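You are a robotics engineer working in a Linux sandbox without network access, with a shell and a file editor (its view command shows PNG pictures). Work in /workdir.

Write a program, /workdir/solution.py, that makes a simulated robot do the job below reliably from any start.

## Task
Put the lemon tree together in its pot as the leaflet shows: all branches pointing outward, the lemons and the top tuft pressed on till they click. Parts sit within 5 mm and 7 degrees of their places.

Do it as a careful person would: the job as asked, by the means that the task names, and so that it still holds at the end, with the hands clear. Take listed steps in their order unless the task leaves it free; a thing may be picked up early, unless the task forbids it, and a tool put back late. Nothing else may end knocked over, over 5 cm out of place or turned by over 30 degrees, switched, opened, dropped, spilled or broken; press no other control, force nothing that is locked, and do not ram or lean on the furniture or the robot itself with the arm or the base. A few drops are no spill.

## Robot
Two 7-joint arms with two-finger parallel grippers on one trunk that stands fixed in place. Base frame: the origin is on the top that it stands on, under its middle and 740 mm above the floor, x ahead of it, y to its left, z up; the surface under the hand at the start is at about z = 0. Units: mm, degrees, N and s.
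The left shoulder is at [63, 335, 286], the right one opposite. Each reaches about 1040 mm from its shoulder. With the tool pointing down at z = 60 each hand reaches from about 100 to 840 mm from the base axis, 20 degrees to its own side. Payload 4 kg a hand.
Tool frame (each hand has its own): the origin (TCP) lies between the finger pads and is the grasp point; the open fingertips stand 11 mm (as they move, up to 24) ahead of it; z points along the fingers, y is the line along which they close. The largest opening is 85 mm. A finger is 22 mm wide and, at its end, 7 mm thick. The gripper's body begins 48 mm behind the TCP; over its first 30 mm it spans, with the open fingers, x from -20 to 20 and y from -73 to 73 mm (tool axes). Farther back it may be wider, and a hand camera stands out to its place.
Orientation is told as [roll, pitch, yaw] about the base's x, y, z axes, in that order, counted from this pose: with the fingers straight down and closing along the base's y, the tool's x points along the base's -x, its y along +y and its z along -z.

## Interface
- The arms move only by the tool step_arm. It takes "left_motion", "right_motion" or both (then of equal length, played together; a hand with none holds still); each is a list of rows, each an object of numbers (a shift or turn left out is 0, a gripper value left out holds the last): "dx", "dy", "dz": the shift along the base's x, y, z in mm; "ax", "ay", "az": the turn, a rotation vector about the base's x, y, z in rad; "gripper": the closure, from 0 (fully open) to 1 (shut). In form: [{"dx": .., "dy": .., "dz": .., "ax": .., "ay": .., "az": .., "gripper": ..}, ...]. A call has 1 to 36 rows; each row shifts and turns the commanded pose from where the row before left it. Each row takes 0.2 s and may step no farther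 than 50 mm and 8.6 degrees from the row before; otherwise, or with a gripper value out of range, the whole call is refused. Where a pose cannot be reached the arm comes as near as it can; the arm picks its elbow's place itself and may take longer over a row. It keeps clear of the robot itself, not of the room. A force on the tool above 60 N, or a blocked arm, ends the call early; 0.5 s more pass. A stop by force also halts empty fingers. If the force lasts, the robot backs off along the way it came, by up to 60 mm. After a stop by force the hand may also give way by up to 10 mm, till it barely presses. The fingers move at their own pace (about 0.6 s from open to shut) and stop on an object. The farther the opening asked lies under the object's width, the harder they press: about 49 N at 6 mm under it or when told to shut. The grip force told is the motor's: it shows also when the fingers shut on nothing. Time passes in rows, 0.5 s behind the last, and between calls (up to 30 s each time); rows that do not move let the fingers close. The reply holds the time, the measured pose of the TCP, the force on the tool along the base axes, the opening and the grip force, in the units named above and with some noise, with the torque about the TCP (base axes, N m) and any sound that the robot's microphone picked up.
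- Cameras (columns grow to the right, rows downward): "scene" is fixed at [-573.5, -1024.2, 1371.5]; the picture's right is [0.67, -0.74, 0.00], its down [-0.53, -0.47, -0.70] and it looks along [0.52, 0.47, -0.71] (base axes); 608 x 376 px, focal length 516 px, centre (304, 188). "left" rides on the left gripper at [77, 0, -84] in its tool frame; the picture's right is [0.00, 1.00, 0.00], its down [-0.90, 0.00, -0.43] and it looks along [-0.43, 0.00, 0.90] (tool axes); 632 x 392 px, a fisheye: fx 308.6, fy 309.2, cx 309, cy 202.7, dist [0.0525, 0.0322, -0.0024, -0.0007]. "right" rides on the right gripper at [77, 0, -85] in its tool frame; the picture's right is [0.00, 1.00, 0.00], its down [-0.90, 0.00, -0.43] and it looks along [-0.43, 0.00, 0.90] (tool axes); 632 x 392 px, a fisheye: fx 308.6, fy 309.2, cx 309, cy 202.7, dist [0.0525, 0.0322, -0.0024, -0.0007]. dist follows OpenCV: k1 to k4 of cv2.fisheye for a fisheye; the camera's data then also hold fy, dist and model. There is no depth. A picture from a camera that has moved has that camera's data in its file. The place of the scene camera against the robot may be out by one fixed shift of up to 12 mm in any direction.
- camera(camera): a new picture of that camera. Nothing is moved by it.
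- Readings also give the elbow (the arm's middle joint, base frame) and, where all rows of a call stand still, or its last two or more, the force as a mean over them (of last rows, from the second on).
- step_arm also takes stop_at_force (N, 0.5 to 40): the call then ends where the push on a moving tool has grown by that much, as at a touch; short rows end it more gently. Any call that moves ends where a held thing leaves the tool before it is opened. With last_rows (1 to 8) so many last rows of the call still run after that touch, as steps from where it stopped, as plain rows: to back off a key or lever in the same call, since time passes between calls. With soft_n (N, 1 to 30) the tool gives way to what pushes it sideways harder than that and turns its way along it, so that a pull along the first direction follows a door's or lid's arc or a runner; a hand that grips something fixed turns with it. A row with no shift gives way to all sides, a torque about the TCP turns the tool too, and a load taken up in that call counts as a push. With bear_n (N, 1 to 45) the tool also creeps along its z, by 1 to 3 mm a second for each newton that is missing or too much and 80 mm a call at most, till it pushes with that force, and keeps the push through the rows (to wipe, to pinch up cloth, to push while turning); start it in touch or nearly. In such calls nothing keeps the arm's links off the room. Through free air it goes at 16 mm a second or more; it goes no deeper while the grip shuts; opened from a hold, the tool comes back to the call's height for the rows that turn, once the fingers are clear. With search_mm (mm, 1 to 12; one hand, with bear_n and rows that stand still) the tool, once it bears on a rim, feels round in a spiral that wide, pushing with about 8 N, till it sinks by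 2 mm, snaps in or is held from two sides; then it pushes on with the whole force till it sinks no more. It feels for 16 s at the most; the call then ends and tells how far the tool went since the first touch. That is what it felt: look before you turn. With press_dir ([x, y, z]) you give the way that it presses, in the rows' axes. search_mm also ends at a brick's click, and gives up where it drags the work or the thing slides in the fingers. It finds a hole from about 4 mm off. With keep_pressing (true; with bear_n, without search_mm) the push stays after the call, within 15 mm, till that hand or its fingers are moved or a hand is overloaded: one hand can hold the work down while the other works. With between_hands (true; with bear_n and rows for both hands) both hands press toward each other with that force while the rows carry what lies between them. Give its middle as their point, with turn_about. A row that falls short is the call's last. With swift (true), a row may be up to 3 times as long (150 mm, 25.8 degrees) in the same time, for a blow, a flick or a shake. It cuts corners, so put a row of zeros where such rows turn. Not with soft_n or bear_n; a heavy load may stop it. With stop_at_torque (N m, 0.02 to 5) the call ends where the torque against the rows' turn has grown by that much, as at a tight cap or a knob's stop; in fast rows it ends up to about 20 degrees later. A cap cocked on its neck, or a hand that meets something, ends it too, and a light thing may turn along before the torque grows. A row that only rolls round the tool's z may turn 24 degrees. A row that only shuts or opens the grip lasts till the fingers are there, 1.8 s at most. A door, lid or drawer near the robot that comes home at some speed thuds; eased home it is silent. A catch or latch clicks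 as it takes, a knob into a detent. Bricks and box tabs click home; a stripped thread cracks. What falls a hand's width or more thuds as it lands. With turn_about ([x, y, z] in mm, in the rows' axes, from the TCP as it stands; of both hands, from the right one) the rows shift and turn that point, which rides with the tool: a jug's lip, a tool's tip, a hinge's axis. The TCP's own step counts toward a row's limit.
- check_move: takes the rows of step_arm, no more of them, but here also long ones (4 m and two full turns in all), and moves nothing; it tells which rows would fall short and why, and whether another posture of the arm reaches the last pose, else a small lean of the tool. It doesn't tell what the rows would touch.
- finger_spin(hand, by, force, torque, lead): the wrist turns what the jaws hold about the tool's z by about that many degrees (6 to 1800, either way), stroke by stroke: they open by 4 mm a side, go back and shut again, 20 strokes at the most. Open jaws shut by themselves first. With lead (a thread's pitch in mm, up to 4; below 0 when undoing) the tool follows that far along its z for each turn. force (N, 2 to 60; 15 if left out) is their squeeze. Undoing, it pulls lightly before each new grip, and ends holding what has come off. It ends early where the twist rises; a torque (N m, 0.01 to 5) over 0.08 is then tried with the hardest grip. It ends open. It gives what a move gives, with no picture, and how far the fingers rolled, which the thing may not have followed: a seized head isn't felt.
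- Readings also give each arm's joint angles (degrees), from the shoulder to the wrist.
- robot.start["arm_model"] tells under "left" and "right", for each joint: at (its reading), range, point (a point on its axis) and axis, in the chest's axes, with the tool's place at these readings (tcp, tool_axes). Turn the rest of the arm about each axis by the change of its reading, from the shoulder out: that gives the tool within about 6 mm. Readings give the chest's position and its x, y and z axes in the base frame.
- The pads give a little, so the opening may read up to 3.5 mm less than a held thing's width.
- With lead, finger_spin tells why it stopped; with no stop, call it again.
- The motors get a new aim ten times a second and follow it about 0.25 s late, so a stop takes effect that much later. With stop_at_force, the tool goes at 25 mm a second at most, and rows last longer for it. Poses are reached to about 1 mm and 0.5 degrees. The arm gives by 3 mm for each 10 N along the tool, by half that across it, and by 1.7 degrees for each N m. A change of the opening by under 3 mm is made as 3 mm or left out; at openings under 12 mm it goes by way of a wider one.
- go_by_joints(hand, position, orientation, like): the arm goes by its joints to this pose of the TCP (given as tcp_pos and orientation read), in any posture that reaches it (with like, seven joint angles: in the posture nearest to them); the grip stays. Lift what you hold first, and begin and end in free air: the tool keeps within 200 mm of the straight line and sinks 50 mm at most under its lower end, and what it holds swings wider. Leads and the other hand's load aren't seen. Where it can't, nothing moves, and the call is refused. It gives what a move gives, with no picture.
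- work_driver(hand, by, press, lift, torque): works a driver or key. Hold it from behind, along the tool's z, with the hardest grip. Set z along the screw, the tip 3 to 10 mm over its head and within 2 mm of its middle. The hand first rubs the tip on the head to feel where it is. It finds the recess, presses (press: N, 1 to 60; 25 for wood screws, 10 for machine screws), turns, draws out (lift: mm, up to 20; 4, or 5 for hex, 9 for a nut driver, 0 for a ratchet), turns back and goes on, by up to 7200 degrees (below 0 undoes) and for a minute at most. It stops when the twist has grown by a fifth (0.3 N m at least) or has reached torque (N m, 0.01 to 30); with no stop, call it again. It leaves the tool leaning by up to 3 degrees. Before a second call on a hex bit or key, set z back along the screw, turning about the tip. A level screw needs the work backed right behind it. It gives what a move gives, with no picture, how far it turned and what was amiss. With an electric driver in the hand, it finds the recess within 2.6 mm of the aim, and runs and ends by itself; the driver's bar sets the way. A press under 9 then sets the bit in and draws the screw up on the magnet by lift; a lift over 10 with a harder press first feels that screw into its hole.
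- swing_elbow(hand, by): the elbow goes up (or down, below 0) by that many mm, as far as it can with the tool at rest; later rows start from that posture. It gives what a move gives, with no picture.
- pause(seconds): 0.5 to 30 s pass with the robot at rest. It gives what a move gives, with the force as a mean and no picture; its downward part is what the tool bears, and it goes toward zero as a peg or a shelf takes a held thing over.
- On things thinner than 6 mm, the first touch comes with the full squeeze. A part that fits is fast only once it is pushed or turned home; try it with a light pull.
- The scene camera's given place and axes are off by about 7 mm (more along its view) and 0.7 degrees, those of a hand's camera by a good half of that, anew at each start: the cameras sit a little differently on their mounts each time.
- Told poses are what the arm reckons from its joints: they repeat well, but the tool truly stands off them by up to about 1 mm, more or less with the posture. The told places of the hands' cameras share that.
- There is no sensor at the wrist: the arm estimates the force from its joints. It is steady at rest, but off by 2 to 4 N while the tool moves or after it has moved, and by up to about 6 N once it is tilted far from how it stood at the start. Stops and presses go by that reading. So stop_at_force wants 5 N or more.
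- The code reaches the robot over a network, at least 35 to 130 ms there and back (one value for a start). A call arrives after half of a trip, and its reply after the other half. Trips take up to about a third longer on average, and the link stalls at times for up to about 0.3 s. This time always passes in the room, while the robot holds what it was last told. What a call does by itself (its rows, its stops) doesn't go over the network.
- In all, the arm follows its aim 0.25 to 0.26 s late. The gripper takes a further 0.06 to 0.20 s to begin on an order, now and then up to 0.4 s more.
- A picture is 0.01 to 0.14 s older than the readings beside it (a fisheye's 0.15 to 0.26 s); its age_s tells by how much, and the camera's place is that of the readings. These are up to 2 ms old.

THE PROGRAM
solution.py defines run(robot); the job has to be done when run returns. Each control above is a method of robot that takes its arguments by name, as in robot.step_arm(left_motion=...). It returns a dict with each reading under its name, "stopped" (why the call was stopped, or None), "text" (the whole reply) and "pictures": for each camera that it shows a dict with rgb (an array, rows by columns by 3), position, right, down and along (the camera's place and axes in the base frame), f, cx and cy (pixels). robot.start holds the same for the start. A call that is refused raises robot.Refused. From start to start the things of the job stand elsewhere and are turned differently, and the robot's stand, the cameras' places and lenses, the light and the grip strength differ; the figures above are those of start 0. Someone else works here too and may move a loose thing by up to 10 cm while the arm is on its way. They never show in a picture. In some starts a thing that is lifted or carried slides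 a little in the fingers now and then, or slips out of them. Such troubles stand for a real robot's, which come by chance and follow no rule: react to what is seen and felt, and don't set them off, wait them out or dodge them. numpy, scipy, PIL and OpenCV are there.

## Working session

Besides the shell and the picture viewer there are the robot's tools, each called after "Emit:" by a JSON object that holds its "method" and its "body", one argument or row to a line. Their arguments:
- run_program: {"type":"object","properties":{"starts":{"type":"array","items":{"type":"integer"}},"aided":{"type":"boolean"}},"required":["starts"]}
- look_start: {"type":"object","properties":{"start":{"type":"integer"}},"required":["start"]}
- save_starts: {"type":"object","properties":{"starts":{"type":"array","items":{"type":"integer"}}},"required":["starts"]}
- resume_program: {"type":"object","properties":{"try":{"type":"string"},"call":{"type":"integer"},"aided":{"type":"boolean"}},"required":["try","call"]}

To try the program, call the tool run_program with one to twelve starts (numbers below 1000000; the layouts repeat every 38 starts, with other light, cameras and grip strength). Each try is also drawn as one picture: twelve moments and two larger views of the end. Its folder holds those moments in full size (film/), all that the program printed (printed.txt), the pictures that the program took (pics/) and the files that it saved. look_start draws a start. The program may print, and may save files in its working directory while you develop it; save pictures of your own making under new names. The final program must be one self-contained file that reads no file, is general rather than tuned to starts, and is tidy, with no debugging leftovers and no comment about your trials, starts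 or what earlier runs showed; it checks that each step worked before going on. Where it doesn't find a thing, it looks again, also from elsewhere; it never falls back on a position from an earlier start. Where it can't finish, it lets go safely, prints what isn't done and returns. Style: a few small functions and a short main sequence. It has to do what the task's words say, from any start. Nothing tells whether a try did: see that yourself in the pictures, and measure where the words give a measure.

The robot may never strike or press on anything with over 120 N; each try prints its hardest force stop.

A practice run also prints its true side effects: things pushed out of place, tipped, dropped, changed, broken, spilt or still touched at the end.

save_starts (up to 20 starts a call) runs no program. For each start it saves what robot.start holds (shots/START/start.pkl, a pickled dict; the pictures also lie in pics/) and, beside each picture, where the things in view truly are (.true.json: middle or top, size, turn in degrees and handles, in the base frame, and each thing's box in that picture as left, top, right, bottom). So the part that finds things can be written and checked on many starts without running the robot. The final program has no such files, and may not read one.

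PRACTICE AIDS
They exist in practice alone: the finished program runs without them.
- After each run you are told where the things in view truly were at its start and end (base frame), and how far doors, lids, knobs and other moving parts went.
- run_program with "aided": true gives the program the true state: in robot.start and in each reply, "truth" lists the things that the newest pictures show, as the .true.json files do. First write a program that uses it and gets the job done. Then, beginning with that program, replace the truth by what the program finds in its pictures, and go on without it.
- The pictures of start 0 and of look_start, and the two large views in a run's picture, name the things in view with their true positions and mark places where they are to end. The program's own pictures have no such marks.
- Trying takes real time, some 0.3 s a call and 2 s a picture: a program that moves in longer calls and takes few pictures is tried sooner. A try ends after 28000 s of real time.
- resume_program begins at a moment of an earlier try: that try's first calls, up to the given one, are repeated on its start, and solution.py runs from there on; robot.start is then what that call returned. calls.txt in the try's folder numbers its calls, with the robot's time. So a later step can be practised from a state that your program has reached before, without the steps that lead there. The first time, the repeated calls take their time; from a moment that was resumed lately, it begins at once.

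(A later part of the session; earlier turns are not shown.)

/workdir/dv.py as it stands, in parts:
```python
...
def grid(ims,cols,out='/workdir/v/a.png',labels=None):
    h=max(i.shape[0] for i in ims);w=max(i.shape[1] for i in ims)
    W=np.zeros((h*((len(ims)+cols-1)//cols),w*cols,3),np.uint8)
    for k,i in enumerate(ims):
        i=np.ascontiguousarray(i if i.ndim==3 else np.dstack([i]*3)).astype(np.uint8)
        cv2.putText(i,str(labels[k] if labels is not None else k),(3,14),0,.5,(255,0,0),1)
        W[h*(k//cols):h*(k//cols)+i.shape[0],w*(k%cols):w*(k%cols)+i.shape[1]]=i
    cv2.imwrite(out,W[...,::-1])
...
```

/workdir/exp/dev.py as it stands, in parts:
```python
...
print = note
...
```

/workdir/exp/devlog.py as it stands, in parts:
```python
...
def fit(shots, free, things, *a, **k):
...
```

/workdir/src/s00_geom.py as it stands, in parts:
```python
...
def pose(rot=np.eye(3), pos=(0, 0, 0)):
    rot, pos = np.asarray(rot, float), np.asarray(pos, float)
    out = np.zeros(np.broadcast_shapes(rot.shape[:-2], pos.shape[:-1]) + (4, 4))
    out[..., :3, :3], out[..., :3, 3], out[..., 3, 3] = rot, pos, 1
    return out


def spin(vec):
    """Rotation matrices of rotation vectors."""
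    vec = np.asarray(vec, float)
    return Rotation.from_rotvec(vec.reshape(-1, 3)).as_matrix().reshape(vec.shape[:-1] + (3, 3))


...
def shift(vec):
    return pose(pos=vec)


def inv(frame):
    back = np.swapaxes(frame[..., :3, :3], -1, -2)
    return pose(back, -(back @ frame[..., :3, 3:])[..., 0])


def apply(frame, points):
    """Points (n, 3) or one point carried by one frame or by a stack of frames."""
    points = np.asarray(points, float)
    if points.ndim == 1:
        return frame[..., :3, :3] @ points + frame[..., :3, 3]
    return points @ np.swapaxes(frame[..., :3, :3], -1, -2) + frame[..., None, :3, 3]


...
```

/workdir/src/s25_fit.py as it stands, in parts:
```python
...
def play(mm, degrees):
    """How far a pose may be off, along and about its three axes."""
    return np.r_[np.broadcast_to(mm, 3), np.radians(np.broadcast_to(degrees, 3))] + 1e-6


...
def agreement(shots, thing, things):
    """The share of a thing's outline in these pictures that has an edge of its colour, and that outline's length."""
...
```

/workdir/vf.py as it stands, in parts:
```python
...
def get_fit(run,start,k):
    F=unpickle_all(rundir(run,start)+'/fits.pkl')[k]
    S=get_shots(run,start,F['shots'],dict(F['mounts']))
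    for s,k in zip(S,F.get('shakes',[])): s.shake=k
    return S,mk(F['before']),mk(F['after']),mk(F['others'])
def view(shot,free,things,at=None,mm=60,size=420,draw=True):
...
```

```bash
cd /workdir; cat src/s35_body.py src/s10_kin.py
```

```text
from s30_parts import *


# ---------------------------------------------------------------- the robot's body, as balls (x, y, z, radius)

CAMERA = frame_from([-0.431, 0, 0.902], [-0.902, 0, -0.431], [77, 0, -84.5])


def chain_of_balls(a, b, radius, count, offsets=((0, 0, 0),)):
    centres = (np.linspace(a, b, count)[:, None] + np.array(offsets)).reshape(-1, 3)
    return np.c_[centres, np.full(len(centres), radius)]


def knuckle_angle(width):
    return np.arccos((width / 2 - 4.9) / 57.15)


def finger_tip(width):
    """How far the fingertips stand ahead of the TCP at this opening."""
    return 57.15 * np.sin(knuckle_angle(width)) - 32


def finger_balls(width):
    tip, side, crank = finger_tip(width), width / 2, knuckle_angle(width) - np.radians(56)
    pivot = np.array([0, side + 7.8, tip - 45.3])
    elbow, lever = pivot + (0, 18, -5.5), (0, 30.6 + 31.8 * np.cos(crank), 31.8 * np.sin(crank) - 83.4)
    finger = np.concatenate([
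        chain_of_balls((0, side + 3.5, tip - 3.2), (0, side + 3.5, tip - 34), 3.6, 7, np.outer([-7.7, -2.6, 2.6, 7.7], X)),
        chain_of_balls((0, side + 7.5, tip - 11), (0, side + 7.5, tip - 38), 5.5, 5, np.outer([-4, 4], X)),
        chain_of_balls(pivot, elbow, 7.5, 3, np.outer([-7, 7], X)),
        chain_of_balls(elbow, lever, 8, 6, np.outer([-7, 7], X)),
        chain_of_balls(pivot, (0, 12.7, -77.4), 7, 7, np.outer([-13, 0, 13], X))])
    return np.r_[finger, finger * [1, -1, 1, 1]]


PALM = np.concatenate([
    chain_of_balls((0, -11, -64), (0, 11, -64), 16, 2), chain_of_balls((0, -42, -84), (0, 42, -84), 15, 5),
    np.c_[ring(26, 8) - 112 * Z, np.full(8, 14)], chain_of_balls((0, 0, -135), (0, 0, -195), 41, 3),
    chain_of_balls((-42, 0, -94), (-42, 0, -108), 21, 2), chain_of_balls((58, -28, -152), (58, 28, -152), 21, 3),
    chain_of_balls((45, 0, -118), (62, 0, -110), 9, 2), [[81, 0, -97, 21]]])
POLE = np.concatenate([chain_of_balls((-70, 0, 60), (0, 0, 50), 48, 3), chain_of_balls((15, 0, 110), (65, 0, 120), 35, 3),
                       chain_of_balls((0, 0, 140), (-184, 0, 741), 30, 18), chain_of_balls((-184, 0, 760), (-110, 0, 850), 60, 3)])


def hand_balls(width):
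    return np.r_[finger_balls(width), PALM]


def carry(frame, balls):
    centres = apply(frame, balls[:, :3])
    return np.concatenate([centres, np.broadcast_to(balls[:, 3:], centres.shape[:-1] + (1,))], -1)


def link_balls(arm, q):
    """Balls along the upper arm (6), the forearm (6) and the wrist (2)."""
    points, _, tool = arm.chain(q)
    shoulder, elbow, wrist = (points[..., i, None, :] for i in (1, 3, 5))
    centres = np.concatenate([shoulder + np.r_[0.2, np.linspace(0.42, 1, 5)][:, None] * (elbow - shoulder),
                              elbow + np.linspace(0.17, 1, 6)[:, None] * (wrist - elbow),
                              apply(tool, np.outer([-270, -230], Z))], -2)
    radii = np.broadcast_to(np.repeat([62.0, 54, 47], [6, 6, 2])[:, None], centres.shape[:-1] + (1,))
    return np.concatenate([centres, radii], -1), tool


def column_balls(arm):
    return chain_of_balls(arm.shoulder * [1, 1, 0.03], arm.shoulder, 53, 9)


def robot_balls(arms, states):
    """The whole robot, given each hand's joint angles and opening."""
    balls = [POLE]
    for hand, (q, width) in states.items():
        links, tool = link_balls(arms[hand], q)
        balls += [column_balls(arms[hand]), links, carry(tool, hand_balls(width))]
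    return np.concatenate(balls)


def ball_gap(a, b):
    """The least gap between each set of balls in a and the balls b."""
    dist = (a[..., :3] ** 2).sum(-1)[..., None] - 2 * a[..., :3] @ np.swapaxes(b[..., :3], -1, -2)
    dist = np.sqrt(np.maximum(dist + (b[..., :3] ** 2).sum(-1)[..., None, :], 0))
    return ((dist - b[..., None, :, 3]).min(-1) - a[..., 3]).min(-1)


class Space:
    """What a moving arm has to keep clear of: the table, the walls, things and the rest of the robot."""

    def __init__(self, points, balls, corner):
        fine = balls[:, 3] < 10
        self.tree, self.fingers = cKDTree(points, balanced_tree=False), cKDTree(balls[fine, :3])
        self.balls, self.coarse, self.corner = balls, balls[~fine], corner

    def gap(self, balls, limit=40):
        """The least gap around each set of balls, up to the limit."""
        if balls[..., 0].size > 20000:
            return np.concatenate([self.gap(half, limit) for half in np.array_split(balls, 2)])
        centres, radii = balls[..., :3], balls[..., 3]
        free = np.minimum(centres[..., 2] + 1.5, (self.corner - centres[..., :2]).min(-1))
        for group, bound in ((radii <= 16, 16), (radii > 16, 62)):
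            for tree, room in ((self.tree, 0), (self.fingers, ROBOT_ROOM + 7)):
                near = tree.query(centres[group], distance_upper_bound=bound + limit + room)[0]
                free[group] = np.minimum(free[group], near - room)
        return np.minimum((free - radii).min(-1), np.minimum(ball_gap(balls, self.coarse) - ROBOT_ROOM, limit))

    def link_gap(self, arm, q, limit=40):
        return self.gap(link_balls(arm, q)[0][..., 1:, :], limit)

    def arm_gap(self, arm, q, load, limit=40):
        """The least gap around an arm in these postures, with these balls riding on its tool."""
        links, tool = link_balls(arm, q)
        riding = carry(tool, load)
        around = self.gap(np.concatenate([links[..., 1:, :], riding], -2), limit)
        return np.minimum(around, ball_gap(riding, links[..., :6, :]))


ROBOT_ROOM = 12


# ---------------------------------------------------------------- choosing postures and ways

SWIVELS = np.arange(-75, 76, 15)


def posture_costs(arm, tools, q_now=None):
    """The postures that about reach these tool poses, and what each costs (inf if it is of no use)."""
    q = arm.postures(tools, SWIVELS)
    degrees = np.degrees(np.nan_to_num(q))
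    room = np.minimum(arm.margin(q), np.minimum(abs(degrees[..., 5]), degrees[..., 3] - 10))
    cost = (np.tile(SWIVELS, 4) / 45) ** 2 + (np.maximum(0, 25 - room) / 8) ** 2 + 2.0 * (degrees[..., 1] < -25)
    cost += 1.5 * (degrees[..., 5] < 0)
    if q_now is not None:
        cost += abs(degrees - np.degrees(q_now)).max(-1) / 50 + 1.5 * (degrees[..., 5] * q_now[5] < 0)
    return q, np.where(room > 8, cost, np.inf)


def clear_posture(arm, space, tools, q_now=None):
    """Postures along a short row of tool poses that keep the links clear, and their cost; or None."""
    q, cost = (v[0] for v in posture_costs(arm, tools[:1], q_now))
    order = np.argsort(cost)[:min(10, np.isfinite(cost).sum())]
    if not len(order):
        return None
    rows, good = [q[order]], np.ones(len(order), bool)
    for tool in tools:
        row, miss = arm.polish(rows[-1], tool, 4)
        good &= (miss < 0.5) & (arm.margin(row) > 5) & (abs(row[:, 5]) > 0.1) & (row[:, 3] > 0.25)
        good &= space.link_gap(arm, row, 20) > 12
        rows.append(row)
    return (np.array(rows[1:])[:, np.argmax(good)], cost[order][np.argmax(good)]) if good.any() else None


def sweep(a, b, step=0.035):
    return np.linspace(a, b, int(abs(b - a).max() / step) + 2)


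def route(arm, space, load, start, end, rng, direct=True):
    """Postures from start to end with clear, straight ways between them; None if none is found."""
    ends = np.array([start, end])
    end_gaps = space.arm_gap(arm, ends, load)

    def blocked(a, b):
        way = sweep(a, b)
        need = np.minimum(25, (end_gaps - 2 + 50 * abs(way[:, None] - ends).max(-1)).min(-1))
        return any((space.arm_gap(arm, way[k::4], load, 26) < need[k::4]).any() for k in (2, 0, 1, 3) if k < len(way))

    if direct and not blocked(start, end):
        return [start, end]
    share = np.clip(rng.uniform(-0.3, 1.3, (500, 1)), 0, 1)
    nodes = start + share * (end - start) + rng.normal(size=(500, 7)) * rng.uniform(0.08, 0.7, (500, 1))
    back, up = rng.uniform(0, 220, (2, 30, 1, 1))
    drawn_back = arm.polish(ends + np.zeros((30, 1, 1)), shift(up * Z) @ arm.chain(ends)[2] @ shift(-back * Z))[0]
    nodes = np.r_[drawn_back.reshape(-1, 7), nodes]
    nodes = nodes[arm.margin(nodes) > 10]
    nodes = np.r_[ends, nodes[space.arm_gap(arm, nodes, load) > 34][:180]]
    cost = abs(nodes[:, None] - nodes).max(-1) + 0.3 * np.linalg.norm(nodes[:, None] - nodes, axis=-1) + 0.3
    cost[0, 1] = cost[1, 0] = np.inf
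    passed = {}
    for _ in range(400):
        before = csgraph.dijkstra(cost, indices=1, return_predecessors=True)[1]
        path = [0]
        while path[-1] > 1 or len(path) == 1:
            path.append(before[path[-1]])
        if path[-1] < 0:
            break
        for a, b in zip(path, path[1:]):
            if (a, b) not in passed:
                passed[a, b] = not blocked(nodes[a], nodes[b])
            if not passed[a, b]:
                cost[a, b] = cost[b, a] = np.inf
                break
        else:
            return list(nodes[path])
    return None


def legs(arm, a, b):
    """The way from a to b, cut into pieces on which the tool keeps near its straight line."""
    places = arm.chain(np.linspace(a, b, 15))[2][:, :3, 3]
    bow = np.linalg.norm(places - np.linspace(places[0], places[-1], 15), axis=1).max()
    if bow < 130 and places[:, 2].min() > places[[0, -1], 2].min() - 25:
        return [b]
    return legs(arm, a, (a + b) / 2) + legs(arm, (a + b) / 2, b)
from s00_geom import *


# ---------------------------------------------------------------- arm kinematics

def euler_zyz(rot, sign):
    """Angles a, b, c with rot = Rz(a) Ry(b) Rz(c), where b has the given sign."""
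    return (np.arctan2(sign * rot[..., 1, 2], sign * rot[..., 0, 2]),
            sign * np.arccos(np.clip(rot[..., 2, 2], -1, 1)),
            np.arctan2(sign * rot[..., 2, 1], -sign * rot[..., 2, 0]))


class Arm:
    """Forward and inverse kinematics of one arm; joint angles are in rad."""

    def __init__(self, model, chest):
        self.limits = np.radians(model["range"])
        self.points, self.axes, back = [], [], shift(chest)
        for point, axis, at in zip(np.array(model["point"]), unit(model["axis"]), model["at"]):
            self.points.append(apply(back, point))
            self.axes.append(back[:3, :3] @ axis)
            back = back @ shift(point) @ turn(axis, -at) @ shift(-point)
        self.tool = back @ frame_from(model["tool_axes"][2], model["tool_axes"][1], model["tcp"])
        self.points, self.axes = np.array(self.points), np.array(self.axes)
        self.signs = np.sign(self.axes.sum(1))
        self.shoulder = np.r_[self.points[0, :2], self.points[1, 2]]
        self.upper, self.fore, self.hand = np.diff(np.r_[self.points[[1, 3, 5], 2], self.tool[2, 3]])

    def chain(self, q):
        """Joint points, joint axes and the tool's pose."""
        rot, pos, points, axes = np.eye(3), np.zeros(q.shape[:-1] + (3,)), [], []
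        for i, (point, axis) in enumerate(zip(self.points, self.axes)):
            cross = np.cross(np.eye(3), axis)
            angle = q[..., i, None, None]
            points.append(rot @ point + pos)
            rot = rot @ (np.eye(3) + np.sin(angle) * cross + (1 - np.cos(angle)) * (cross @ cross))
            axes.append(rot @ axis)
            pos = points[-1] - rot @ point
        return np.stack(points, -2), np.stack(axes, -2), pose(rot, pos) @ self.tool

    def polish(self, q, target, rounds=3):
        """The postures next to q that reach the targets, and how far they stay off."""
        for _ in range(rounds):
            points, axes, tool = self.chain(q)
            step, twist = gap(tool, target)
            jac = np.concatenate([np.cross(axes, tool[..., None, :3, 3] - points) / 300, axes], -1)
            miss = np.concatenate([step / 300, twist], -1)[..., None]
            q = q + (jac @ np.linalg.solve(np.swapaxes(jac, -1, -2) @ jac + 1e-4 * np.eye(6), miss))[..., 0]
        mm, degrees = apart(self.chain(q)[2], target)
        return q, mm + degrees

    def postures(self, targets, swivels=np.arange(-90, 91, 15)):
        """For n tool poses, (n, m, 7) postures that about reach them; NaN where none does."""
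        reach = (targets[:, :3, 3] - self.hand * targets[:, :3, 2] - self.shoulder)[:, None]
        length = np.linalg.norm(reach, axis=-1)
        with np.errstate(invalid="ignore"):
            bend = np.arccos((length ** 2 - self.upper ** 2 - self.fore ** 2) / (2 * self.upper * self.fore))
        rise = np.nan_to_num(np.arctan2(self.fore * np.sin(bend), self.upper + self.fore * np.cos(bend)))
        along = unit(reach)
        side = unit(np.cross(Z, along))
        angle = np.radians(swivels)[None, :, None]
        hinge = np.cos(angle) * side + np.sin(angle) * np.cross(along, side)
        limb = np.cos(rise)[..., None] * along + np.sin(rise)[..., None] * np.cross(along, hinge)
        upper = frame_from(limb, hinge)[..., :3, :3]
        fore = upper @ spin(np.nan_to_num(bend)[..., None] * Y)
        wrist = np.swapaxes(fore, -1, -2) @ (targets[:, None, :3, :3] @ self.tool[:3, :3].T)
        found = [np.stack(np.broadcast_arrays(*euler_zyz(upper, a), bend, *euler_zyz(wrist, b)), -1)
                 for a in (1, -1) for b in (1, -1)]
        return np.concatenate(found, 1) * self.signs

    def margin(self, q):
        """Degrees left to the nearest joint limit."""
        room = np.minimum(q - self.limits[:, 0], self.limits[:, 1] - q).min(-1)
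        return np.nan_to_num(np.degrees(room), nan=-99)
```

```bash
cd /workdir; cat src/s25_fit.py src/s20_view.py vf.py rs.py; awk '/^\[9(0|1|2|3|4)[0-9] /' runs/011_start0/notes.txt | cut -c1-200
```

```text
from s20_view import *
from s15_shape import *


# ---------------------------------------------------------------- fitting shapes to pictures

def cells_of(shot, pixels):
    cells = np.clip((pixels / CELL + 0.5).astype(int), 0, (shot.size - 1) // CELL)
    return cells[..., 1], cells[..., 0]


def depth_map(shot, things, camera=None):
    """How far away the robot or the nearest of these things is in each cell of the picture."""
    depth = np.full_like(shot.robot_depth, 1e4)
    for thing in things:
        pixels, dist = shot.project(apply(thing.placed(shot.tools), thing.shape.points), camera)
        keep = shot.inside(pixels)
        np.minimum.at(depth, cells_of(shot, pixels[keep]), dist[keep].astype(np.float32))
    return np.minimum(cv2.morphologyEx(depth, cv2.MORPH_OPEN, np.ones((3, 3))), shot.robot_depth)


def visible(shot, pixels, dist, depth, slack):
    return shot.inside(pixels, 5) & (dist < depth[cells_of(shot, pixels)] + slack)


def outline(shot, shape, frame, camera, depth):
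    """The shape's edges that this picture should show: places, outward normals, lengths in pixels, colours."""
    sight = shape.edges[:, 0] - apply(inv(frame), camera[:3, 3])
    facing = np.einsum("nfk,nk->nf", shape.edges[:, 3:], unit(sight))
    keep = (facing[:, 0] * facing[:, 1] < 0) & ((shape.edge_colours != DARK) | (facing[:, 0] < -0.3))
    edges, colours = shape.edges[keep], shape.edge_colours[keep]
    across = np.cross(unit(sight[keep]), edges[:, 1])
    normals = unit(across * np.sign((across * edges[:, 2]).sum(1))[:, None]) @ frame[:3, :3].T
    places = apply(frame, edges[:, 0])
    pixels, dist = shot.project(places, camera)
    seen = visible(shot, pixels, dist, depth, 12)
    if seen.any():
        # An edge in front of the shape's own colour does not show.
        zoom = shot.focal[0] / np.median(dist)
        behind = cKDTree(np.c_[shot.project(apply(frame, shape.points), camera)[0], 99 * shape.colours], balanced_tree=False)
        beside = shot.project(places + normals * (shape.grain + 1.5 / zoom), camera)[0]
        seen &= behind.query(np.c_[beside, 99 * colours], distance_upper_bound=0.7 * shape.grain * zoom)[0] > 99
    return places[seen], normals[seen], (np.linalg.norm(across, axis=1) * shot.focal[0] / dist)[seen], colours[seen]


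def find_edges(shot, camera, places, normals, colours, reach):
    """How many pixels outward from each place its edge really lies, and how clear that edge is."""
    pixels, dist = shot.project(places, camera)
    step = (shot.project(places + normals * dist[:, None] / shot.focal[0], camera)[0] - pixels)[:, None]
    offsets = np.arange(-reach - 3, reach + 4.0)
    profile = np.zeros((len(places), len(offsets)), np.float32)
    for colour in np.unique(colours):
        rows = colours == colour
        profile[rows] = sample(shot.maps[colour], pixels[rows, None] + offsets[:, None] * step[rows]) / SHADES
    drop = ndimage.correlate1d(profile, np.array([1, 2, 1, 0, -1, -2, -1]) / 4, axis=1)[:, 3:-3]
    best = np.argmax(np.minimum(drop, 0.7 + 0.1 * drop) * (1 - 0.5 * (offsets[3:-3] / reach) ** 2), 1)
    found, clear = offsets[3:-3][best], np.clip(2.5 * drop[np.arange(len(best)), best] - 0.5, 0, 1)
    for _ in range(2):
        rgb = sample(shot.rgb, pixels[:, None] + (found[:, None] + np.arange(-2.5, 2.6, 0.5))[..., None] * step)
        outer = rgb[:, -2:].mean(1)
        contrast = rgb[:, :2].mean(1) - outer
        share = np.einsum("nsk,nk->ns", rgb[:, 2:-2] - outer[:, None], contrast) / ((contrast ** 2).sum(1)[:, None] + 1)
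        found = found + np.clip(0.5 * share.sum(1) - 1.75, -1, 1)
    return found, clear * np.clip(np.linalg.norm(contrast, axis=1) / 25, 0, 1)


def nudged(frame, change, pivot=(0, 0, 0)):
    """The frame after a shift and a small turn about the pivot."""
    return shift(change[:3] + pivot) @ pose(spin(change[3:])) @ shift(-np.asarray(pivot)) @ frame


def levers(frame, places, normals, pivot=(0, 0, 0)):
    """How far each place moves along its normal with shifts and turns in this frame's axes."""
    normals = normals @ frame[:3, :3]
    return np.c_[normals, np.cross(apply(inv(frame), places) - pivot, normals)]


def edge_terms(shot, camera, thing, pivot, depth, reach):
    """A thing's edge offsets in one picture, their weights, and their levers for the thing and for the camera."""
    places, normals, lengths, colours = outline(shot, thing.shape, thing.placed(shot.tools), camera, depth)
    if len(places) < 6:
        return None
    offsets, clear = find_edges(shot, camera, places, normals, colours, reach)
    normals = normals * shot.focal[0] / np.linalg.norm(places - camera[:3, 3], axis=1)[:, None]
    home = shot.tools[thing.hand] if thing.hand else np.eye(4)
    return offsets, clear * np.minimum(lengths, 4) / 4, levers(home, places, normals, pivot), -levers(camera, places, normals)


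def robust_step(terms, state, slack, scale):
    """The change of the state that best explains the edge offsets, with little heed to stray ones."""
    step = np.zeros(len(state))
    for _ in range(5):
        normal, pull = np.diag(slack ** -2), -state * slack ** -2
        for columns, offsets, weights, jac in terms:
            weighted = jac.T * weights / (1 + ((offsets - jac @ step[columns]) / scale) ** 2)
            normal[np.ix_(columns, columns)] += weighted @ jac
            pull[columns] += weighted @ offsets
        step = np.linalg.solve(normal, pull)
    return step


def play(mm, degrees):
    """How far a pose may be off, along and about its three axes."""
    return np.r_[np.broadcast_to(mm, 3), np.radians(np.broadcast_to(degrees, 3))] + 1e-6


def fit(shots, free, things, reach=6, shake=None, mount=play(0, 0)):
    """Moves the free things (each with its play) till their outlines lie on the pictures' edges.

    A tuple of things moves as one. Each picture's camera may be off by its shake, which it keeps if that is given;
    with a play for the mount the cameras are calibrated too.
    """
    groups = [group if isinstance(group, tuple) else (group,) for group in free]
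    pivots, starts = [group[0].middle() for group in groups], {thing: thing.frame for group in groups for thing in group}
    slack = np.concatenate([*free.values(), *(shake or [play(0.4, 0.06)] * len(shots)), mount, mount])
    state, block = np.zeros((len(slack) // 6, 6)), np.arange(len(slack)).reshape(-1, 6)
    state[len(free):-2] = [shot.shake for shot in shots]
    behind = [depth_map(shot, [thing for thing in things if thing not in starts]) for shot in shots]
    for span in np.maximum(2, np.round(reach * 0.62 ** np.arange(3 + int(np.log2(reach)))).astype(int)):
        terms = []
        for k, shot in enumerate(shots):
            own, mounted = len(free) + k, HANDS.index(shot.hand) - 2
            camera = shot.told @ shot.mounts[shot.hand] @ nudged(np.eye(4), state[own] + state[mounted])
            depth = np.minimum(behind[k], depth_map(shot, starts, camera))
            for i, thing in ((i, thing) for i, group in enumerate(groups) for thing in group):
                found = edge_terms(shot, camera, thing, pivots[i] + state[i, :3], depth, span)
                if found:
                    terms.append((block[[i, own, mounted]].ravel(), *found[:2], np.hstack([*found[2:], found[3]])))
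        state += robust_step(terms, state.ravel(), slack, 0.25 * span).reshape(-1, 6)
        for group, change, pivot in zip(groups, state, pivots):
            for thing in group:
                thing.frame = nudged(starts[thing], change, pivot)
    for shot, change in zip(shots, state[len(free):] if shake else ()):
        shot.shake = change
    for hand, change in zip(HANDS, state[-2:]):
        shots[0].mounts[hand] = shots[0].mounts[hand] @ nudged(np.eye(4), change)


def agreement(shots, thing, things):
    """The share of a thing's outline in these pictures that has an edge of its colour, and that outline's length."""
    met = total = 0
    for shot in shots:
        depth = depth_map(shot, {thing, *things})
        places, normals, lengths, colours = outline(shot, thing.shape, thing.placed(shot.tools), shot.camera, depth)
        if len(places):
            offsets, clear = find_edges(shot, shot.camera, places, normals, colours, 3)
            near = abs(offsets) < 1.2 + 0.8 * shot.focal[0] / np.linalg.norm(places - shot.camera[:3, 3], axis=1)
            met, total = met + (lengths * near * (clear > 0.2)).sum(), total + lengths.sum()
    return met / max(total, 1), total
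from s10_kin import *


# ---------------------------------------------------------------- pictures

class Shot:
    """A hand camera's picture, with the tools' poses and the robot's body at that time."""

    def __init__(self, picture, hand, tools, body, mounts):
        self.hand, self.tools, self.body, self.mounts = hand, tools, body, mounts
        self.rgb = np.ascontiguousarray(picture["rgb"], np.uint8)
        self.size = np.array(self.rgb.shape[1::-1])
        self.told = frame_from(picture["along"], picture["down"], picture["position"])
        self.focal = np.array([picture["f"], picture.get("fy", picture["f"])])
        self.centre = np.array([picture["cx"], picture["cy"]])
        self.dist = np.r_[np.asarray(picture["dist"])[::-1], 1]
        self.maps, self.shake = None, np.zeros(6)

    @property
    def camera(self):
        return self.told @ self.mounts[self.hand] @ pose(spin(self.shake[3:]), self.shake[:3])

    def project(self, points, camera=None):
        """Pixels and distances of points in the base frame."""
        camera = self.camera if camera is None else camera
        local = (points - camera[:3, 3]) @ camera[:3, :3]
        radius = np.maximum(np.hypot(local[..., 0], local[..., 1]), 1e-6)
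        angle = np.minimum(np.arctan2(radius, local[..., 2]), 1.5)
        scale = angle * np.polyval(self.dist, angle ** 2) / radius
        return local[..., :2] * scale[..., None] * self.focal + self.centre, np.hypot(radius, local[..., 2])

    def inside(self, pixels, border=0):
        return ((pixels >= border) & (pixels <= self.size - 1 - border)).all(-1)

    def rays(self, step):
        """The lines of sight, in base axes, of every so many pixels."""
        flat = (np.stack(np.meshgrid(*(np.arange(0, n, step) for n in self.size)), -1) - self.centre) / self.focal
        angles = np.linspace(0, 1.4, 200)
        angle = np.interp(np.linalg.norm(flat, axis=-1), angles * np.polyval(self.dist, angles ** 2), angles)[..., None]
        return np.concatenate([unit(flat) * np.sin(angle), np.cos(angle)], -1) @ self.camera[:3, :3].T

    def ground(self, step):
        """Where those lines meet the table's plane."""
        rays, eye = self.rays(step), self.camera[:3, 3]
        return eye + rays * eye[2] / np.maximum(-rays[..., 2:], 1e-3)

    def robot_depth(self):
        """How far away the robot's own body is in each cell of the picture."""
        rays, centres = self.rays(CELL).astype(np.float32), self.body[:, :3] - self.camera[:3, 3]
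        depth, dist = np.full(rays.shape[:2], 1e4, np.float32), np.linalg.norm(centres, axis=1)
        ahead = (centres @ self.camera[:3, 2] + self.body[:, 3] > 0.3 * dist) & (dist > self.body[:, 3] + 12)
        for centre, far, radius in zip(centres[ahead], dist[ahead], self.body[ahead, 3]):
            hit = rays @ centre.astype(np.float32) > np.sqrt(far ** 2 - (radius + 1) ** 2)
            depth[hit] = np.minimum(depth[hit], far - radius - 8)
        return depth


CELL = 3
SHADES = 56


def sample(image, pixels):
    """An image's values at an (n, m, 2) array of pixels."""
    return cv2.remap(image, pixels.astype(np.float32), None, cv2.INTER_LINEAR, borderMode=cv2.BORDER_REPLICATE) / np.float32(1)
"""vf.py RUN START FIT.. : crops around the fitted things in a logged fit's shots"""
from dv import *
from s55_find import *
def mk(rows):
    out=[]
    for k,f,h,s in rows:
        t=Thing(k,f); t.hand=h; t.seat=s or None; out.append(t)
    return out
def get_shots(run,start,ns,mounts):
    log=unpickle_all(rundir(run,start)+'/log.pkl'); info={s['n']:s for s in unpickle_all(rundir(run,start)+'/shots.pkl')}
    arms={h:Arm(log[0][2]['arm_model'][h],log[0][2]['chest position']) for h in HANDS}; out=[]
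    whites=list(info.values())[-1]['whites']
    for n in ns:
        s=info[n]; body=robot_balls(arms,{h:(s['joints'][h],s['widths'][h]) for h in arms})
        o=Shot(unpack(log[n][2])['pictures'][s['hand']],s['hand'],s['tools'],body,mounts or s['mounts']); o.info=s; o.n=n; paint(o,whites[s['hand']]); out.append(o)
    return out
def get_fit(run,start,k):
    F=unpickle_all(rundir(run,start)+'/fits.pkl')[k]
    S=get_shots(run,start,F['shots'],dict(F['mounts']))
    for s,k in zip(S,F.get('shakes',[])): s.shake=k
    return S,mk(F['before']),mk(F['after']),mk(F['others'])
def view(shot,free,things,at=None,mm=60,size=420,draw=True):
    at=apply(free[0].placed(shot.tools),free[0].shape.points.mean(0)) if at is None else at
    c,d=shot.project(np.array(at,float)); r=mm*shot.focal[0]/d; sc=size/2/r
    im=crop(np.clip(255*(np.asarray(shot.rgb,np.float32)/255)**.7,0,255).astype(np.uint8),c,(r,r),sc); im=cv2.resize(im,(size,size))
    depth=depth_map(shot,{*free,*things})
    for t in free if draw else []:
        if not len(t.shape.edges): continue
        P,N,L,C=outline(shot,t.shape,t.placed(shot.tools),shot.camera,depth)
        for u,k in zip((shot.project(P)[0]-c+r)*sc,C):
            cv2.circle(im,tuple(np.round(u*16).astype(int)),14,[(0,255,255),(255,0,255),(0,0,255),(0,0,255),0,(255,255,0)][k],-1,cv2.LINE_AA,4)
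    return im
if __name__=='__main__':
    run,start=map(int,sys.argv[1:3]); ims=[]; labs=[]
    mm=float(next((a[3:] for a in sys.argv if a.startswith('mm=')),65))
    for k in [int(a) for a in sys.argv[3:] if '=' not in a]:
        S,b,a,o=get_fit(run,start,k)
        for s in S[-4:]: ims.append(view(s,a,o,mm=mm)); labs.append(f'fit{k} n{s.n} {s.hand}')
    grid(ims,min(len(ims),4 if len(ims)!=6 else 3),labels=labs)
"""offline restore of a Cell at the end (or at call n) of a run"""
from vf import *
import s65_plan as P, sim, time
from s65_plan import *
def restore(run,start,n=None):
    log=unpickle_all(rundir(run,start)+'/log.pkl'); n=n or len(log)-1
    info=[s for s in unpickle_all(rundir(run,start)+'/shots.pkl') if s['n']<=n][-1]
    fake=sim.Fake(start%38 if start%38<20 else 0,P); fake.start=unpack(log[0][2]); cell=Cell(fake)
    cell.reading=fake.r=[l[2] for l in log[:n+1] if isinstance(l[2],dict) and 'left_tcp_pos' in l[2]][-1]
    cell.things=mk(info['things']); cell.mounts=info['mounts']; cell.whites=info['whites']; cell.corner[1]=cell.all('leaflet')[0].frame[1,3]+620
    return cell,log
def draw(cell,extra=(),out='/workdir/v/a.png',at=(350,0,150),span=550):
    ims=[]
    B=np.concatenate([POLE]+[column_balls(a) for a in cell.arms.values()]+[cell.body(h) for h in HANDS])
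    for u,v in (((0,-1,0),(-1,0,0)),((0,-1,0),(0,0,-1)),((1,0,0),(0,0,-1))):
        im=np.full((560,560,3),255,np.uint8); s=280/span; f=lambda p:(np.stack([(p-at)@u,(p-at)@v],-1)*s+280).astype(int)
        for t in cell.things:
            if not t.hand:
                p=f(apply(t.frame,t.shape.points)); p=p[((p>=0)&(p<560)).all(1)]; im[p[:,1],p[:,0]]=(0,130,0)
        for balls,c in [(B,(0,0,255))]+[(e,(255,0,0)) for e in extra]:
            for b,p in zip(balls,f(balls[:,:3])): cv2.circle(im,tuple(map(int,p)),max(1,int(b[3]*s)),c,1)
        ims.append(im)
    grid(ims,3,out)
[909 t=1492 r=1773 c=303]   fit154 measure sprig 1.1mm 0.2d ag=0.96/0.92
[909 t=1492 r=1773 c=303]  inspected sprig [ 314. -538.   32.] truth d=[-0.  -1.1 -0.1] tilt 20/20
[914 t=1510 r=1795 c=313]   fit155 measure sprig 0.6mm 0.3d ag=0.96/0.90/0.98
[917 t=1514 r=1798 c=313]  held right cost 9.5 w 9.5->8.0 tool tilt 39 skew 15 grip 48.8
[920 t=1518 r=1802 c=313]   fit156 in hand 0.5mm 5.6d ag=0.26 0.26
[920 t=1518 r=1802 c=313] -- mount right cost 3.7 tool tilt 21
[921 t=1518 r=1803 c=313] REFUSED go_by_joints it found no way there; nothing moved
[923 t=1526 r=1811 c=313] REFUSED go_by_joints it found no way there; nothing moved
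[931 t=1541 r=1828 c=315]   fit157 follow_tree lemon 0.9mm 0.9d ag=1.00/0.98
[931 t=1541 r=1829 c=315]   fit158 in hand 2.7mm 12.8d ag=0.32 0.31/0.34
[931 t=1541 r=1829 c=316]   fit159 relate sprig 1.1mm 1.8d ag=0.31/0.36 thin trunk 0.7mm 0.8d ag=0.29/0.84
[941 t=1561 r=1855 c=318]   fit160 relate sprig 0.5mm 2.0d ag=0.45/0.23/0.44 thin trunk 1.8mm 2.6d ag=0.82/0.00/0.66
[941 t=1561 r=1857 c=320]   fit161 in hand 0.4mm 0.3d ag=0.30 0.42/0.23/0.44
[943 t=1565 r=1861 c=320] Trying again, as the sprig does not show between the fingers.
[943 t=1565 r=1861 c=320] -- mount right cost 3.6 tool tilt 15
[947 t=1582 r=1887 c=328] REFUSED go_by_joints it found no way there; nothing moved
```

```bash
cd /workdir; export OMP_NUM_THREADS=1 OPENBLAS_NUM_THREADS=1; python3 vf.py 11 0 155 156 158 161 mm=75
```

```text
(no output)
```

View /workdir/v/a.png

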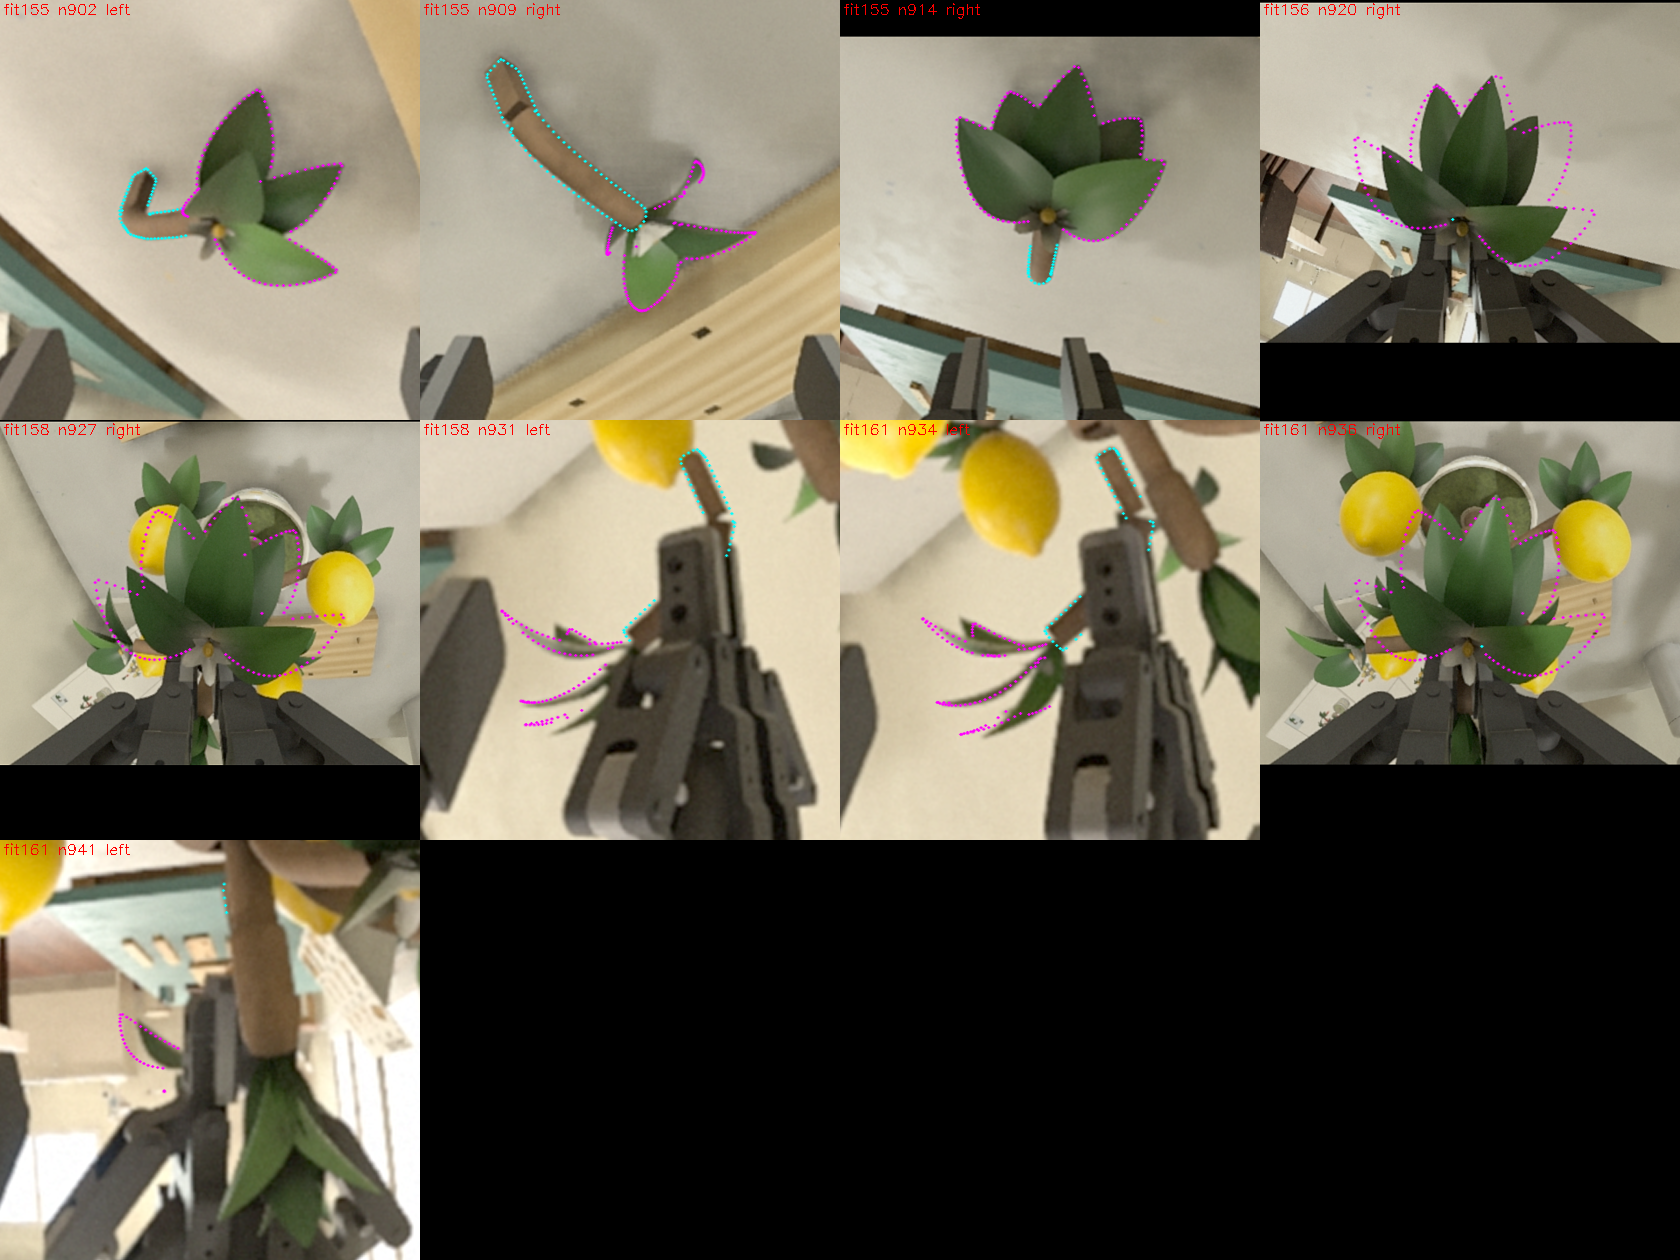

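```bash
cd /workdir; export OMP_NUM_THREADS=1 OPENBLAS_NUM_THREADS=1; cat src/s55_find.py | sed -n 1,110p; cat src/s30_parts.py | sed -n 1,87p
```

```text
from s45_colour import *


# ---------------------------------------------------------------- finding things

GRID = 5
KIT = {"thick trunk": 1, "branch": 4, "lemon": 4, "thin trunk": 1, "tuft": 1, "sprig": 4}


def views_of(shots, depths, points, layers):
    """Sums over the pictures of the layers' values at these points, and how many pictures show each."""
    sums = counts = 0
    for shot, depth in zip(shots, depths):
        pixels, dist = shot.project(points, shot.camera.astype(np.float32))
        seen = visible(shot, pixels, dist, depth, 0)
        sums, counts = sums + layers(shot)[(..., *cells_of(shot, pixels))] * seen, counts + seen
    return sums, counts


def find_leaflet(shots):
    """The leaflet, by its nine drawings; it always leans on the far wall."""
    middles = np.arange(-100.0, 700, 4)
    y, rise, aside, above = np.meshgrid((-135, 0, 135), (52, 140, 228), (0, -42, 42), (-10, 0, 10), indexing="ij")
    points = np.stack([578 + (rise + above) / 2, y + aside, (rise + above) * 0.866], -1) + middles.reshape(-1, 1, 1, 1, 1, 1) * Y
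    sums, counts = views_of(shots, [shot.robot_depth for shot in shots], points, lambda shot: shot.cell_maps[DARK])
    dark = sums.sum(-1) / np.maximum(counts.sum(-1), 1)
    paper = dark[..., 1:].max(-1)
    contrast = (np.clip(dark[..., 0] - paper, -0.1, 0.3) - np.clip(paper - 0.1, 0, 0.2)) * counts.any(-1).all(-1)
    return Thing("leaflet", shift(middles[np.argmax(ndimage.uniform_filter1d(contrast.sum((1, 2)), 5))] * Y))


def table_of(things):
    """The lowest and the highest corner of the room over the table in which things may lie."""
    middle = next(thing for thing in things if thing.kind == "leaflet").frame[1, 3]
    return np.array([-70, middle - 935, 0]), np.array([775, middle + 345, 135])


def open_view(shot, things):
    """How far each cell of a picture sees: to 0 where it shows a known part or looks past the table."""
    low, high = table_of(things)
    ground = shot.ground(CELL)[..., :2]
    parts = [thing for thing in things if thing.kind in KIT]
    taken = depth_map(shot, parts) < shot.robot_depth
    taken |= (ground[..., 0] < low[0]) | (ground[..., 1] < low[1]) | (ground[..., 1] > high[1])
    return np.where(taken, 0, depth_map(shot, [thing for thing in things if thing.kind not in KIT]))


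class Evidence:
    """For the cells of a box, how far the pictures agree that each holds each colour."""

    def __init__(self, shots, depths, low, high):
        self.low = np.asarray(low, float)
        axes = [np.arange(a, b + 1, GRID, dtype=np.float32) for a, b in zip(low, high)]
        self.grid = np.zeros((DARK, *map(len, axes)), np.float32)
        for k, z in enumerate(axes[2]):
            cells = np.stack(np.broadcast_arrays(axes[0][:, None], axes[1], z), -1)
            sums, counts = views_of(shots, depths, cells, lambda shot: shot.cell_maps[:DARK])
            self.grid[..., k] = sums / (counts + 0.8)

    def peaks(self, colour, count):
        grid = ndimage.gaussian_filter(self.grid[colour], 0.7)
        cells = np.argwhere((grid > 0.25) & (grid >= 0.93 * ndimage.maximum_filter(grid, 3)))
        places = self.low + GRID * cells[np.argsort(-grid[tuple(cells.T)])]
        return places[np.sort(thin_out(places, 9))[:count]]

    def score(self, shape, frames):
        points, colours, weights = shape.probes
        places = apply(frames.astype(np.float32), points)
        cells = np.clip(((places - self.low) / GRID + 0.5).astype(int), 0, np.array(self.grid.shape[1:]) - 1)
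        sunk = np.maximum(0, -places[..., weights > 0, 2].min(-1))
        return self.grid[colours, cells[..., 0], cells[..., 1], cells[..., 2]] @ weights - 0.03 * sunk


def level(shots, things, z):
    low, high = table_of(things)
    return Evidence(shots, [open_view(shot, things) for shot in shots], (*low[:2], z), (*high[:2], z))


def find_racks(shots, things, mount=play(0, 0)):
    """The two wooden racks, as the largest patches of wood at their height."""
    evidence, racks = level(shots, things, 30), []
    wood = (evidence.grid[[WOOD, PEEL], ..., 0].sum(0) > 0.45).astype(np.uint8)
    wood = cv2.morphologyEx(cv2.morphologyEx(wood, cv2.MORPH_OPEN, np.ones((5, 5))), cv2.MORPH_CLOSE, np.ones((7, 7)))
    patches = ndimage.label(wood)[0]
    for patch in np.argsort(-np.bincount(patches.ravel())[1:])[:2] + 1:
        centre, size, angle = cv2.minAreaRect(np.argwhere(patches == patch).astype(np.float32))
        racks.append(Thing("rack", shift(np.r_[evidence.low[:2] + GRID * np.array(centre), 0]) @ turn(Z, angle + 90 * (size[0] < size[1]))))
    fit(shots, dict.fromkeys(racks, play((10, 10, 0), (0, 0, 5))), things + racks, 10, mount=mount)
    return racks


def find_pot(shots, things):
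    """The pot, as the largest patch of green at the height of its moss; its turn is that of the square socket."""
    evidence = level(shots, things, 74)
    moss = ndimage.gaussian_filter(evidence.grid[MOSS, ..., 0], 7)
    place = np.r_[evidence.low[:2] + GRID * np.array(np.unravel_index(np.argmax(moss), moss.shape)), 0]
    turns = shift(place) @ turn(Z, np.arange(0, 90, 18))
    return best_fit(shots, Thing("pot", turns[0]), things, turns, play((8, 8, 0), (0, 0, 15)), 12)


def best_fit(shots, thing, things, frames, slack, reach, loyalty=0.0):
    """Fits a thing from each of these poses and leaves it at the one that agrees best; the first has a head start."""
    tried = []
    for thing.frame in frames:
        fit(shots, {thing: slack}, things, reach)
        tried.append((agreement(shots, thing, things)[0] + loyalty * (not tried), thing.frame))
    thing.frame = max(tried, key=lambda entry: entry[0])[1]
    return thing


from s25_fit import *


# ---------------------------------------------------------------- the kit, as measured (mm)

def quarter_turns(frame, start=0):
    return turn(Z, start + 90 * np.arange(4)) @ frame


def with_sockets(shape, sockets, width):
    for socket in sockets:
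        shape.mark(apply(socket, square(width)))
    return shape


def with_leaves(shape, base, rows):
    """Leaves from one base: rows of tip, width, arch, roll and cup; those off the middle come in pairs."""
    for (x, y, z), width, arch, roll, cup in rows:
        for side in (1, -1) if y else (1,):
            shape.leaf(base, (x, side * y, z), width, arch, side * roll, cup)
    return shape


def peg_shape():
    return Shape().skin([square(6.2), square(7.8) + 1.6 * Z, square(7.8) + 27.3 * Z], BARK)


def pot_shape():
    shape = Shape(2.5).lathe([(0, 56), (62, 64), (63, 67), (78, 67), (78, 61), (72, 61)], PLAIN)
    shape.add_surface(np.array([ring(r, 48) + 74 * Z for r in (17, 60)]), MOSS)
    return with_sockets(shape.mark(ring(15.8) + POT_SOCKET[:3, 3], False), [POT_SOCKET], 14)


def thick_shape():
    shape = Shape().tenon(14, 33.5, 1.5)
    shape.lathe([(0, 11.8), (9, 10.4), (43, 9.5), (49.6, 12.7), (55.8, 23.75), (77, 23.75)], BARK)
    return with_sockets(with_sockets(shape, [THIN_SOCKET], 10.55), BRANCH_SOCKETS, 8.55)


def thin_shape():
    shape = Shape().tenon(10, 22, 1.4).lathe([(0, 7.75), (28.4, 7.5), (37.7, 12.9), (44.3, 20.8), (65.1, 20.8)], BARK)
    shape.lathe([(65.1, 6.1), (95.1, 6.1)], BARK).lathe([(95.1, 3), (107.7, 3), (109.2, 1.5)], BARK)
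    return with_sockets(shape, SPRIG_SOCKETS, 8.6)


def branch_shape():
    shape = peg_shape().stem([(0, 27.7, 5.5), (5, 31.8, 5.6), (12, 34.9, 5.6), (30, 33.7, 5.6), (66, 33.9, 5.6)])
    shape.lathe([(33, 4.2), (43.6, 8.9)], LEAF, (69.3, 0, 0), 16).lathe([(43.6, 2.8), (56.4, 2.8)], LEAF, (69.3, 0, 0), 12)
    return with_leaves(shape, (69.8, 0, 32.4), [((125.2, 0, 26.2), 25.5, 6.9, 0, 0.2),
                                                ((105, 35.9, 20.3), 25.7, 6.6, 8, 0.2),
                                                ((73, 39.8, 10.2), 25.3, 6.5, 13, 0.16)])


def sprig_shape():
    shape = peg_shape().stem([(0, 27.9, 5.05), (6, 35.8, 5.05), (14, 41.1, 5.05), (28, 46.8, 5.05), (45.8, 52.1, 5.05)])
    shape.lathe([(58, 3), (65, 7)], PLAIN, (48, 0, 0), 8)
    return with_leaves(shape, (45.9, 0, 52.3), [((97.3, 0, 53.6), 23.6, 6.4, 0, 0.2),
                                                ((81.3, 28.1, 69.7), 23.6, 6.5, 7.7, 0.13),
                                                ((79.4, 23.8, 28.4), 23.7, 7.6, 8.5, 0.02)])


def lemon_shape():
    return Shape().lathe([(0, 4.5), (2, 9.8), (6, 14.9), (12, 18.9), (20, 21.3), (28, 22.3), (36, 21.8), (44, 19.1),
                          (50, 15.4), (54, 10.7), (58, 5.6), (61, 3.8), (62, 1)], PEEL)


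def tuft_shape():
    shape = Shape().lathe([(0.5, 7.2), (2.5, 7.9), (28, 7.9), (33.8, 5.7)], BARK)
    for angle in (0, 120, 240):
        shape.leaf((0, 0, 32.3), apply(turn(Z, angle), (23.9, 0, 74)), 21, 4.6, 0, 0.16)
        shape.leaf((0, 0, 31.7), apply(turn(Z, angle + 60), (12.2, 0, 83.7)), 21.6, 4.9, 0, 0.24)
    return shape


POT_SOCKET = shift([0, 0, 74.5])
THIN_SOCKET = shift([0, 0, 77])
BRANCH_SOCKETS = quarter_turns(shift([15.9, 0, 77]))
SPRIG_SOCKETS = quarter_turns(shift([13.6, 0, 65.1]), 45)
LEMON_SEAT = shift([69.3, 0, 43.6])
TUFT_SEAT = shift([0, 0, 95.1])

SHAPES = {"pot": pot_shape(), "thick trunk": thick_shape(), "thin trunk": thin_shape(), "branch": branch_shape(),
          "sprig": sprig_shape(), "lemon": lemon_shape(), "tuft": tuft_shape(),
          "rack": Shape(3).box((-160, -75, 0), (160, 75, 30), WOOD),
          "leaflet": Shape(6).skin([[(578, y, 0), (728, y, 262), (783, y, 0)] for y in (-213, 213)], PLAIN),
          "unseen": Shape(12).skin([[(-80, y, 0), (-80, y, 140), (658, y, 140), (728, y, 262), (783, y, 0)]
                                    for y in (-900, 900)], PLAIN)}
```

```bash
cd /workdir; export OMP_NUM_THREADS=1 OPENBLAS_NUM_THREADS=1; cat > t30.py <<'E'
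from vf import *
import sys
run,start,k=map(int,sys.argv[1:4]); 
S,b,a,o=get_fit(run,start,k); p=a[0]; things=o+[p]
F0=p.frame.copy(); rng=np.random.default_rng(0); res=[]
hold=apply(inv(F0),np.array([0,0,10.]))
for i in range(int(sys.argv[4])):
    p.frame=F0@shift(hold)@shift(rng.normal(size=3)*3)@pose(spin(rng.normal(size=3)*0.25))@shift(-hold)
    fit(S,{p:play(5,15)},things,10); fit(S,{p:play(3,6)},things,4)
    res.append((agreement(S,p,things)[0],p.frame))
res.sort(key=lambda r:-r[0])
for s,f in res[:6]:
    d=inv(F0)@f; print(round(s,2),(apply(f,hold)-apply(F0,hold)).round(1),np.degrees(Rotation.from_matrix(f[:3,:3]@F0[:3,:3].T).as_rotvec()).round(1))
p.frame=res[0][1]; print(p.frame.round(2), b[0].frame.round(2))
grid([view(s,[p],o,mm=70,size=520) for s in S[-3:]]+[view(s,[p],o,mm=70,size=520,draw=False) for s in S[-3:]],len(S[-3:]))
E
python3 t30.py 11 0 158 40
```

```text
0.44 [-1.3  1.  -0.4] [-5.4  1.4 -6.1]
0.39 [-0.9 -2.7 -0.5] [-3.3  1.1 -2.2]
0.39 [ 0.  -5.2  0.9] [-2.2  1.5  1.1]
0.36 [-1.1 -3.3  0.1] [-8.3  2.1 -1. ]
0.35 [-1.2 -2.7  7.2] [ 2.4  9.4 -3.8]
0.33 [ 5.9 -6.1 -6.2] [20.  -3.5  0.1]
[[ 0.94  0.02 -0.33 -1.37]
 [-0.04 -0.99 -0.16  7.35]
 [-0.33  0.16 -0.93 53.66]
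 [ 0.    0.    0.    1.  ]] [[ 0.95  0.2  -0.24 -4.22]
 [ 0.12 -0.94 -0.32 13.93]
 [-0.29  0.28 -0.92 51.35]
 [ 0.    0.    0.    1.  ]]
```

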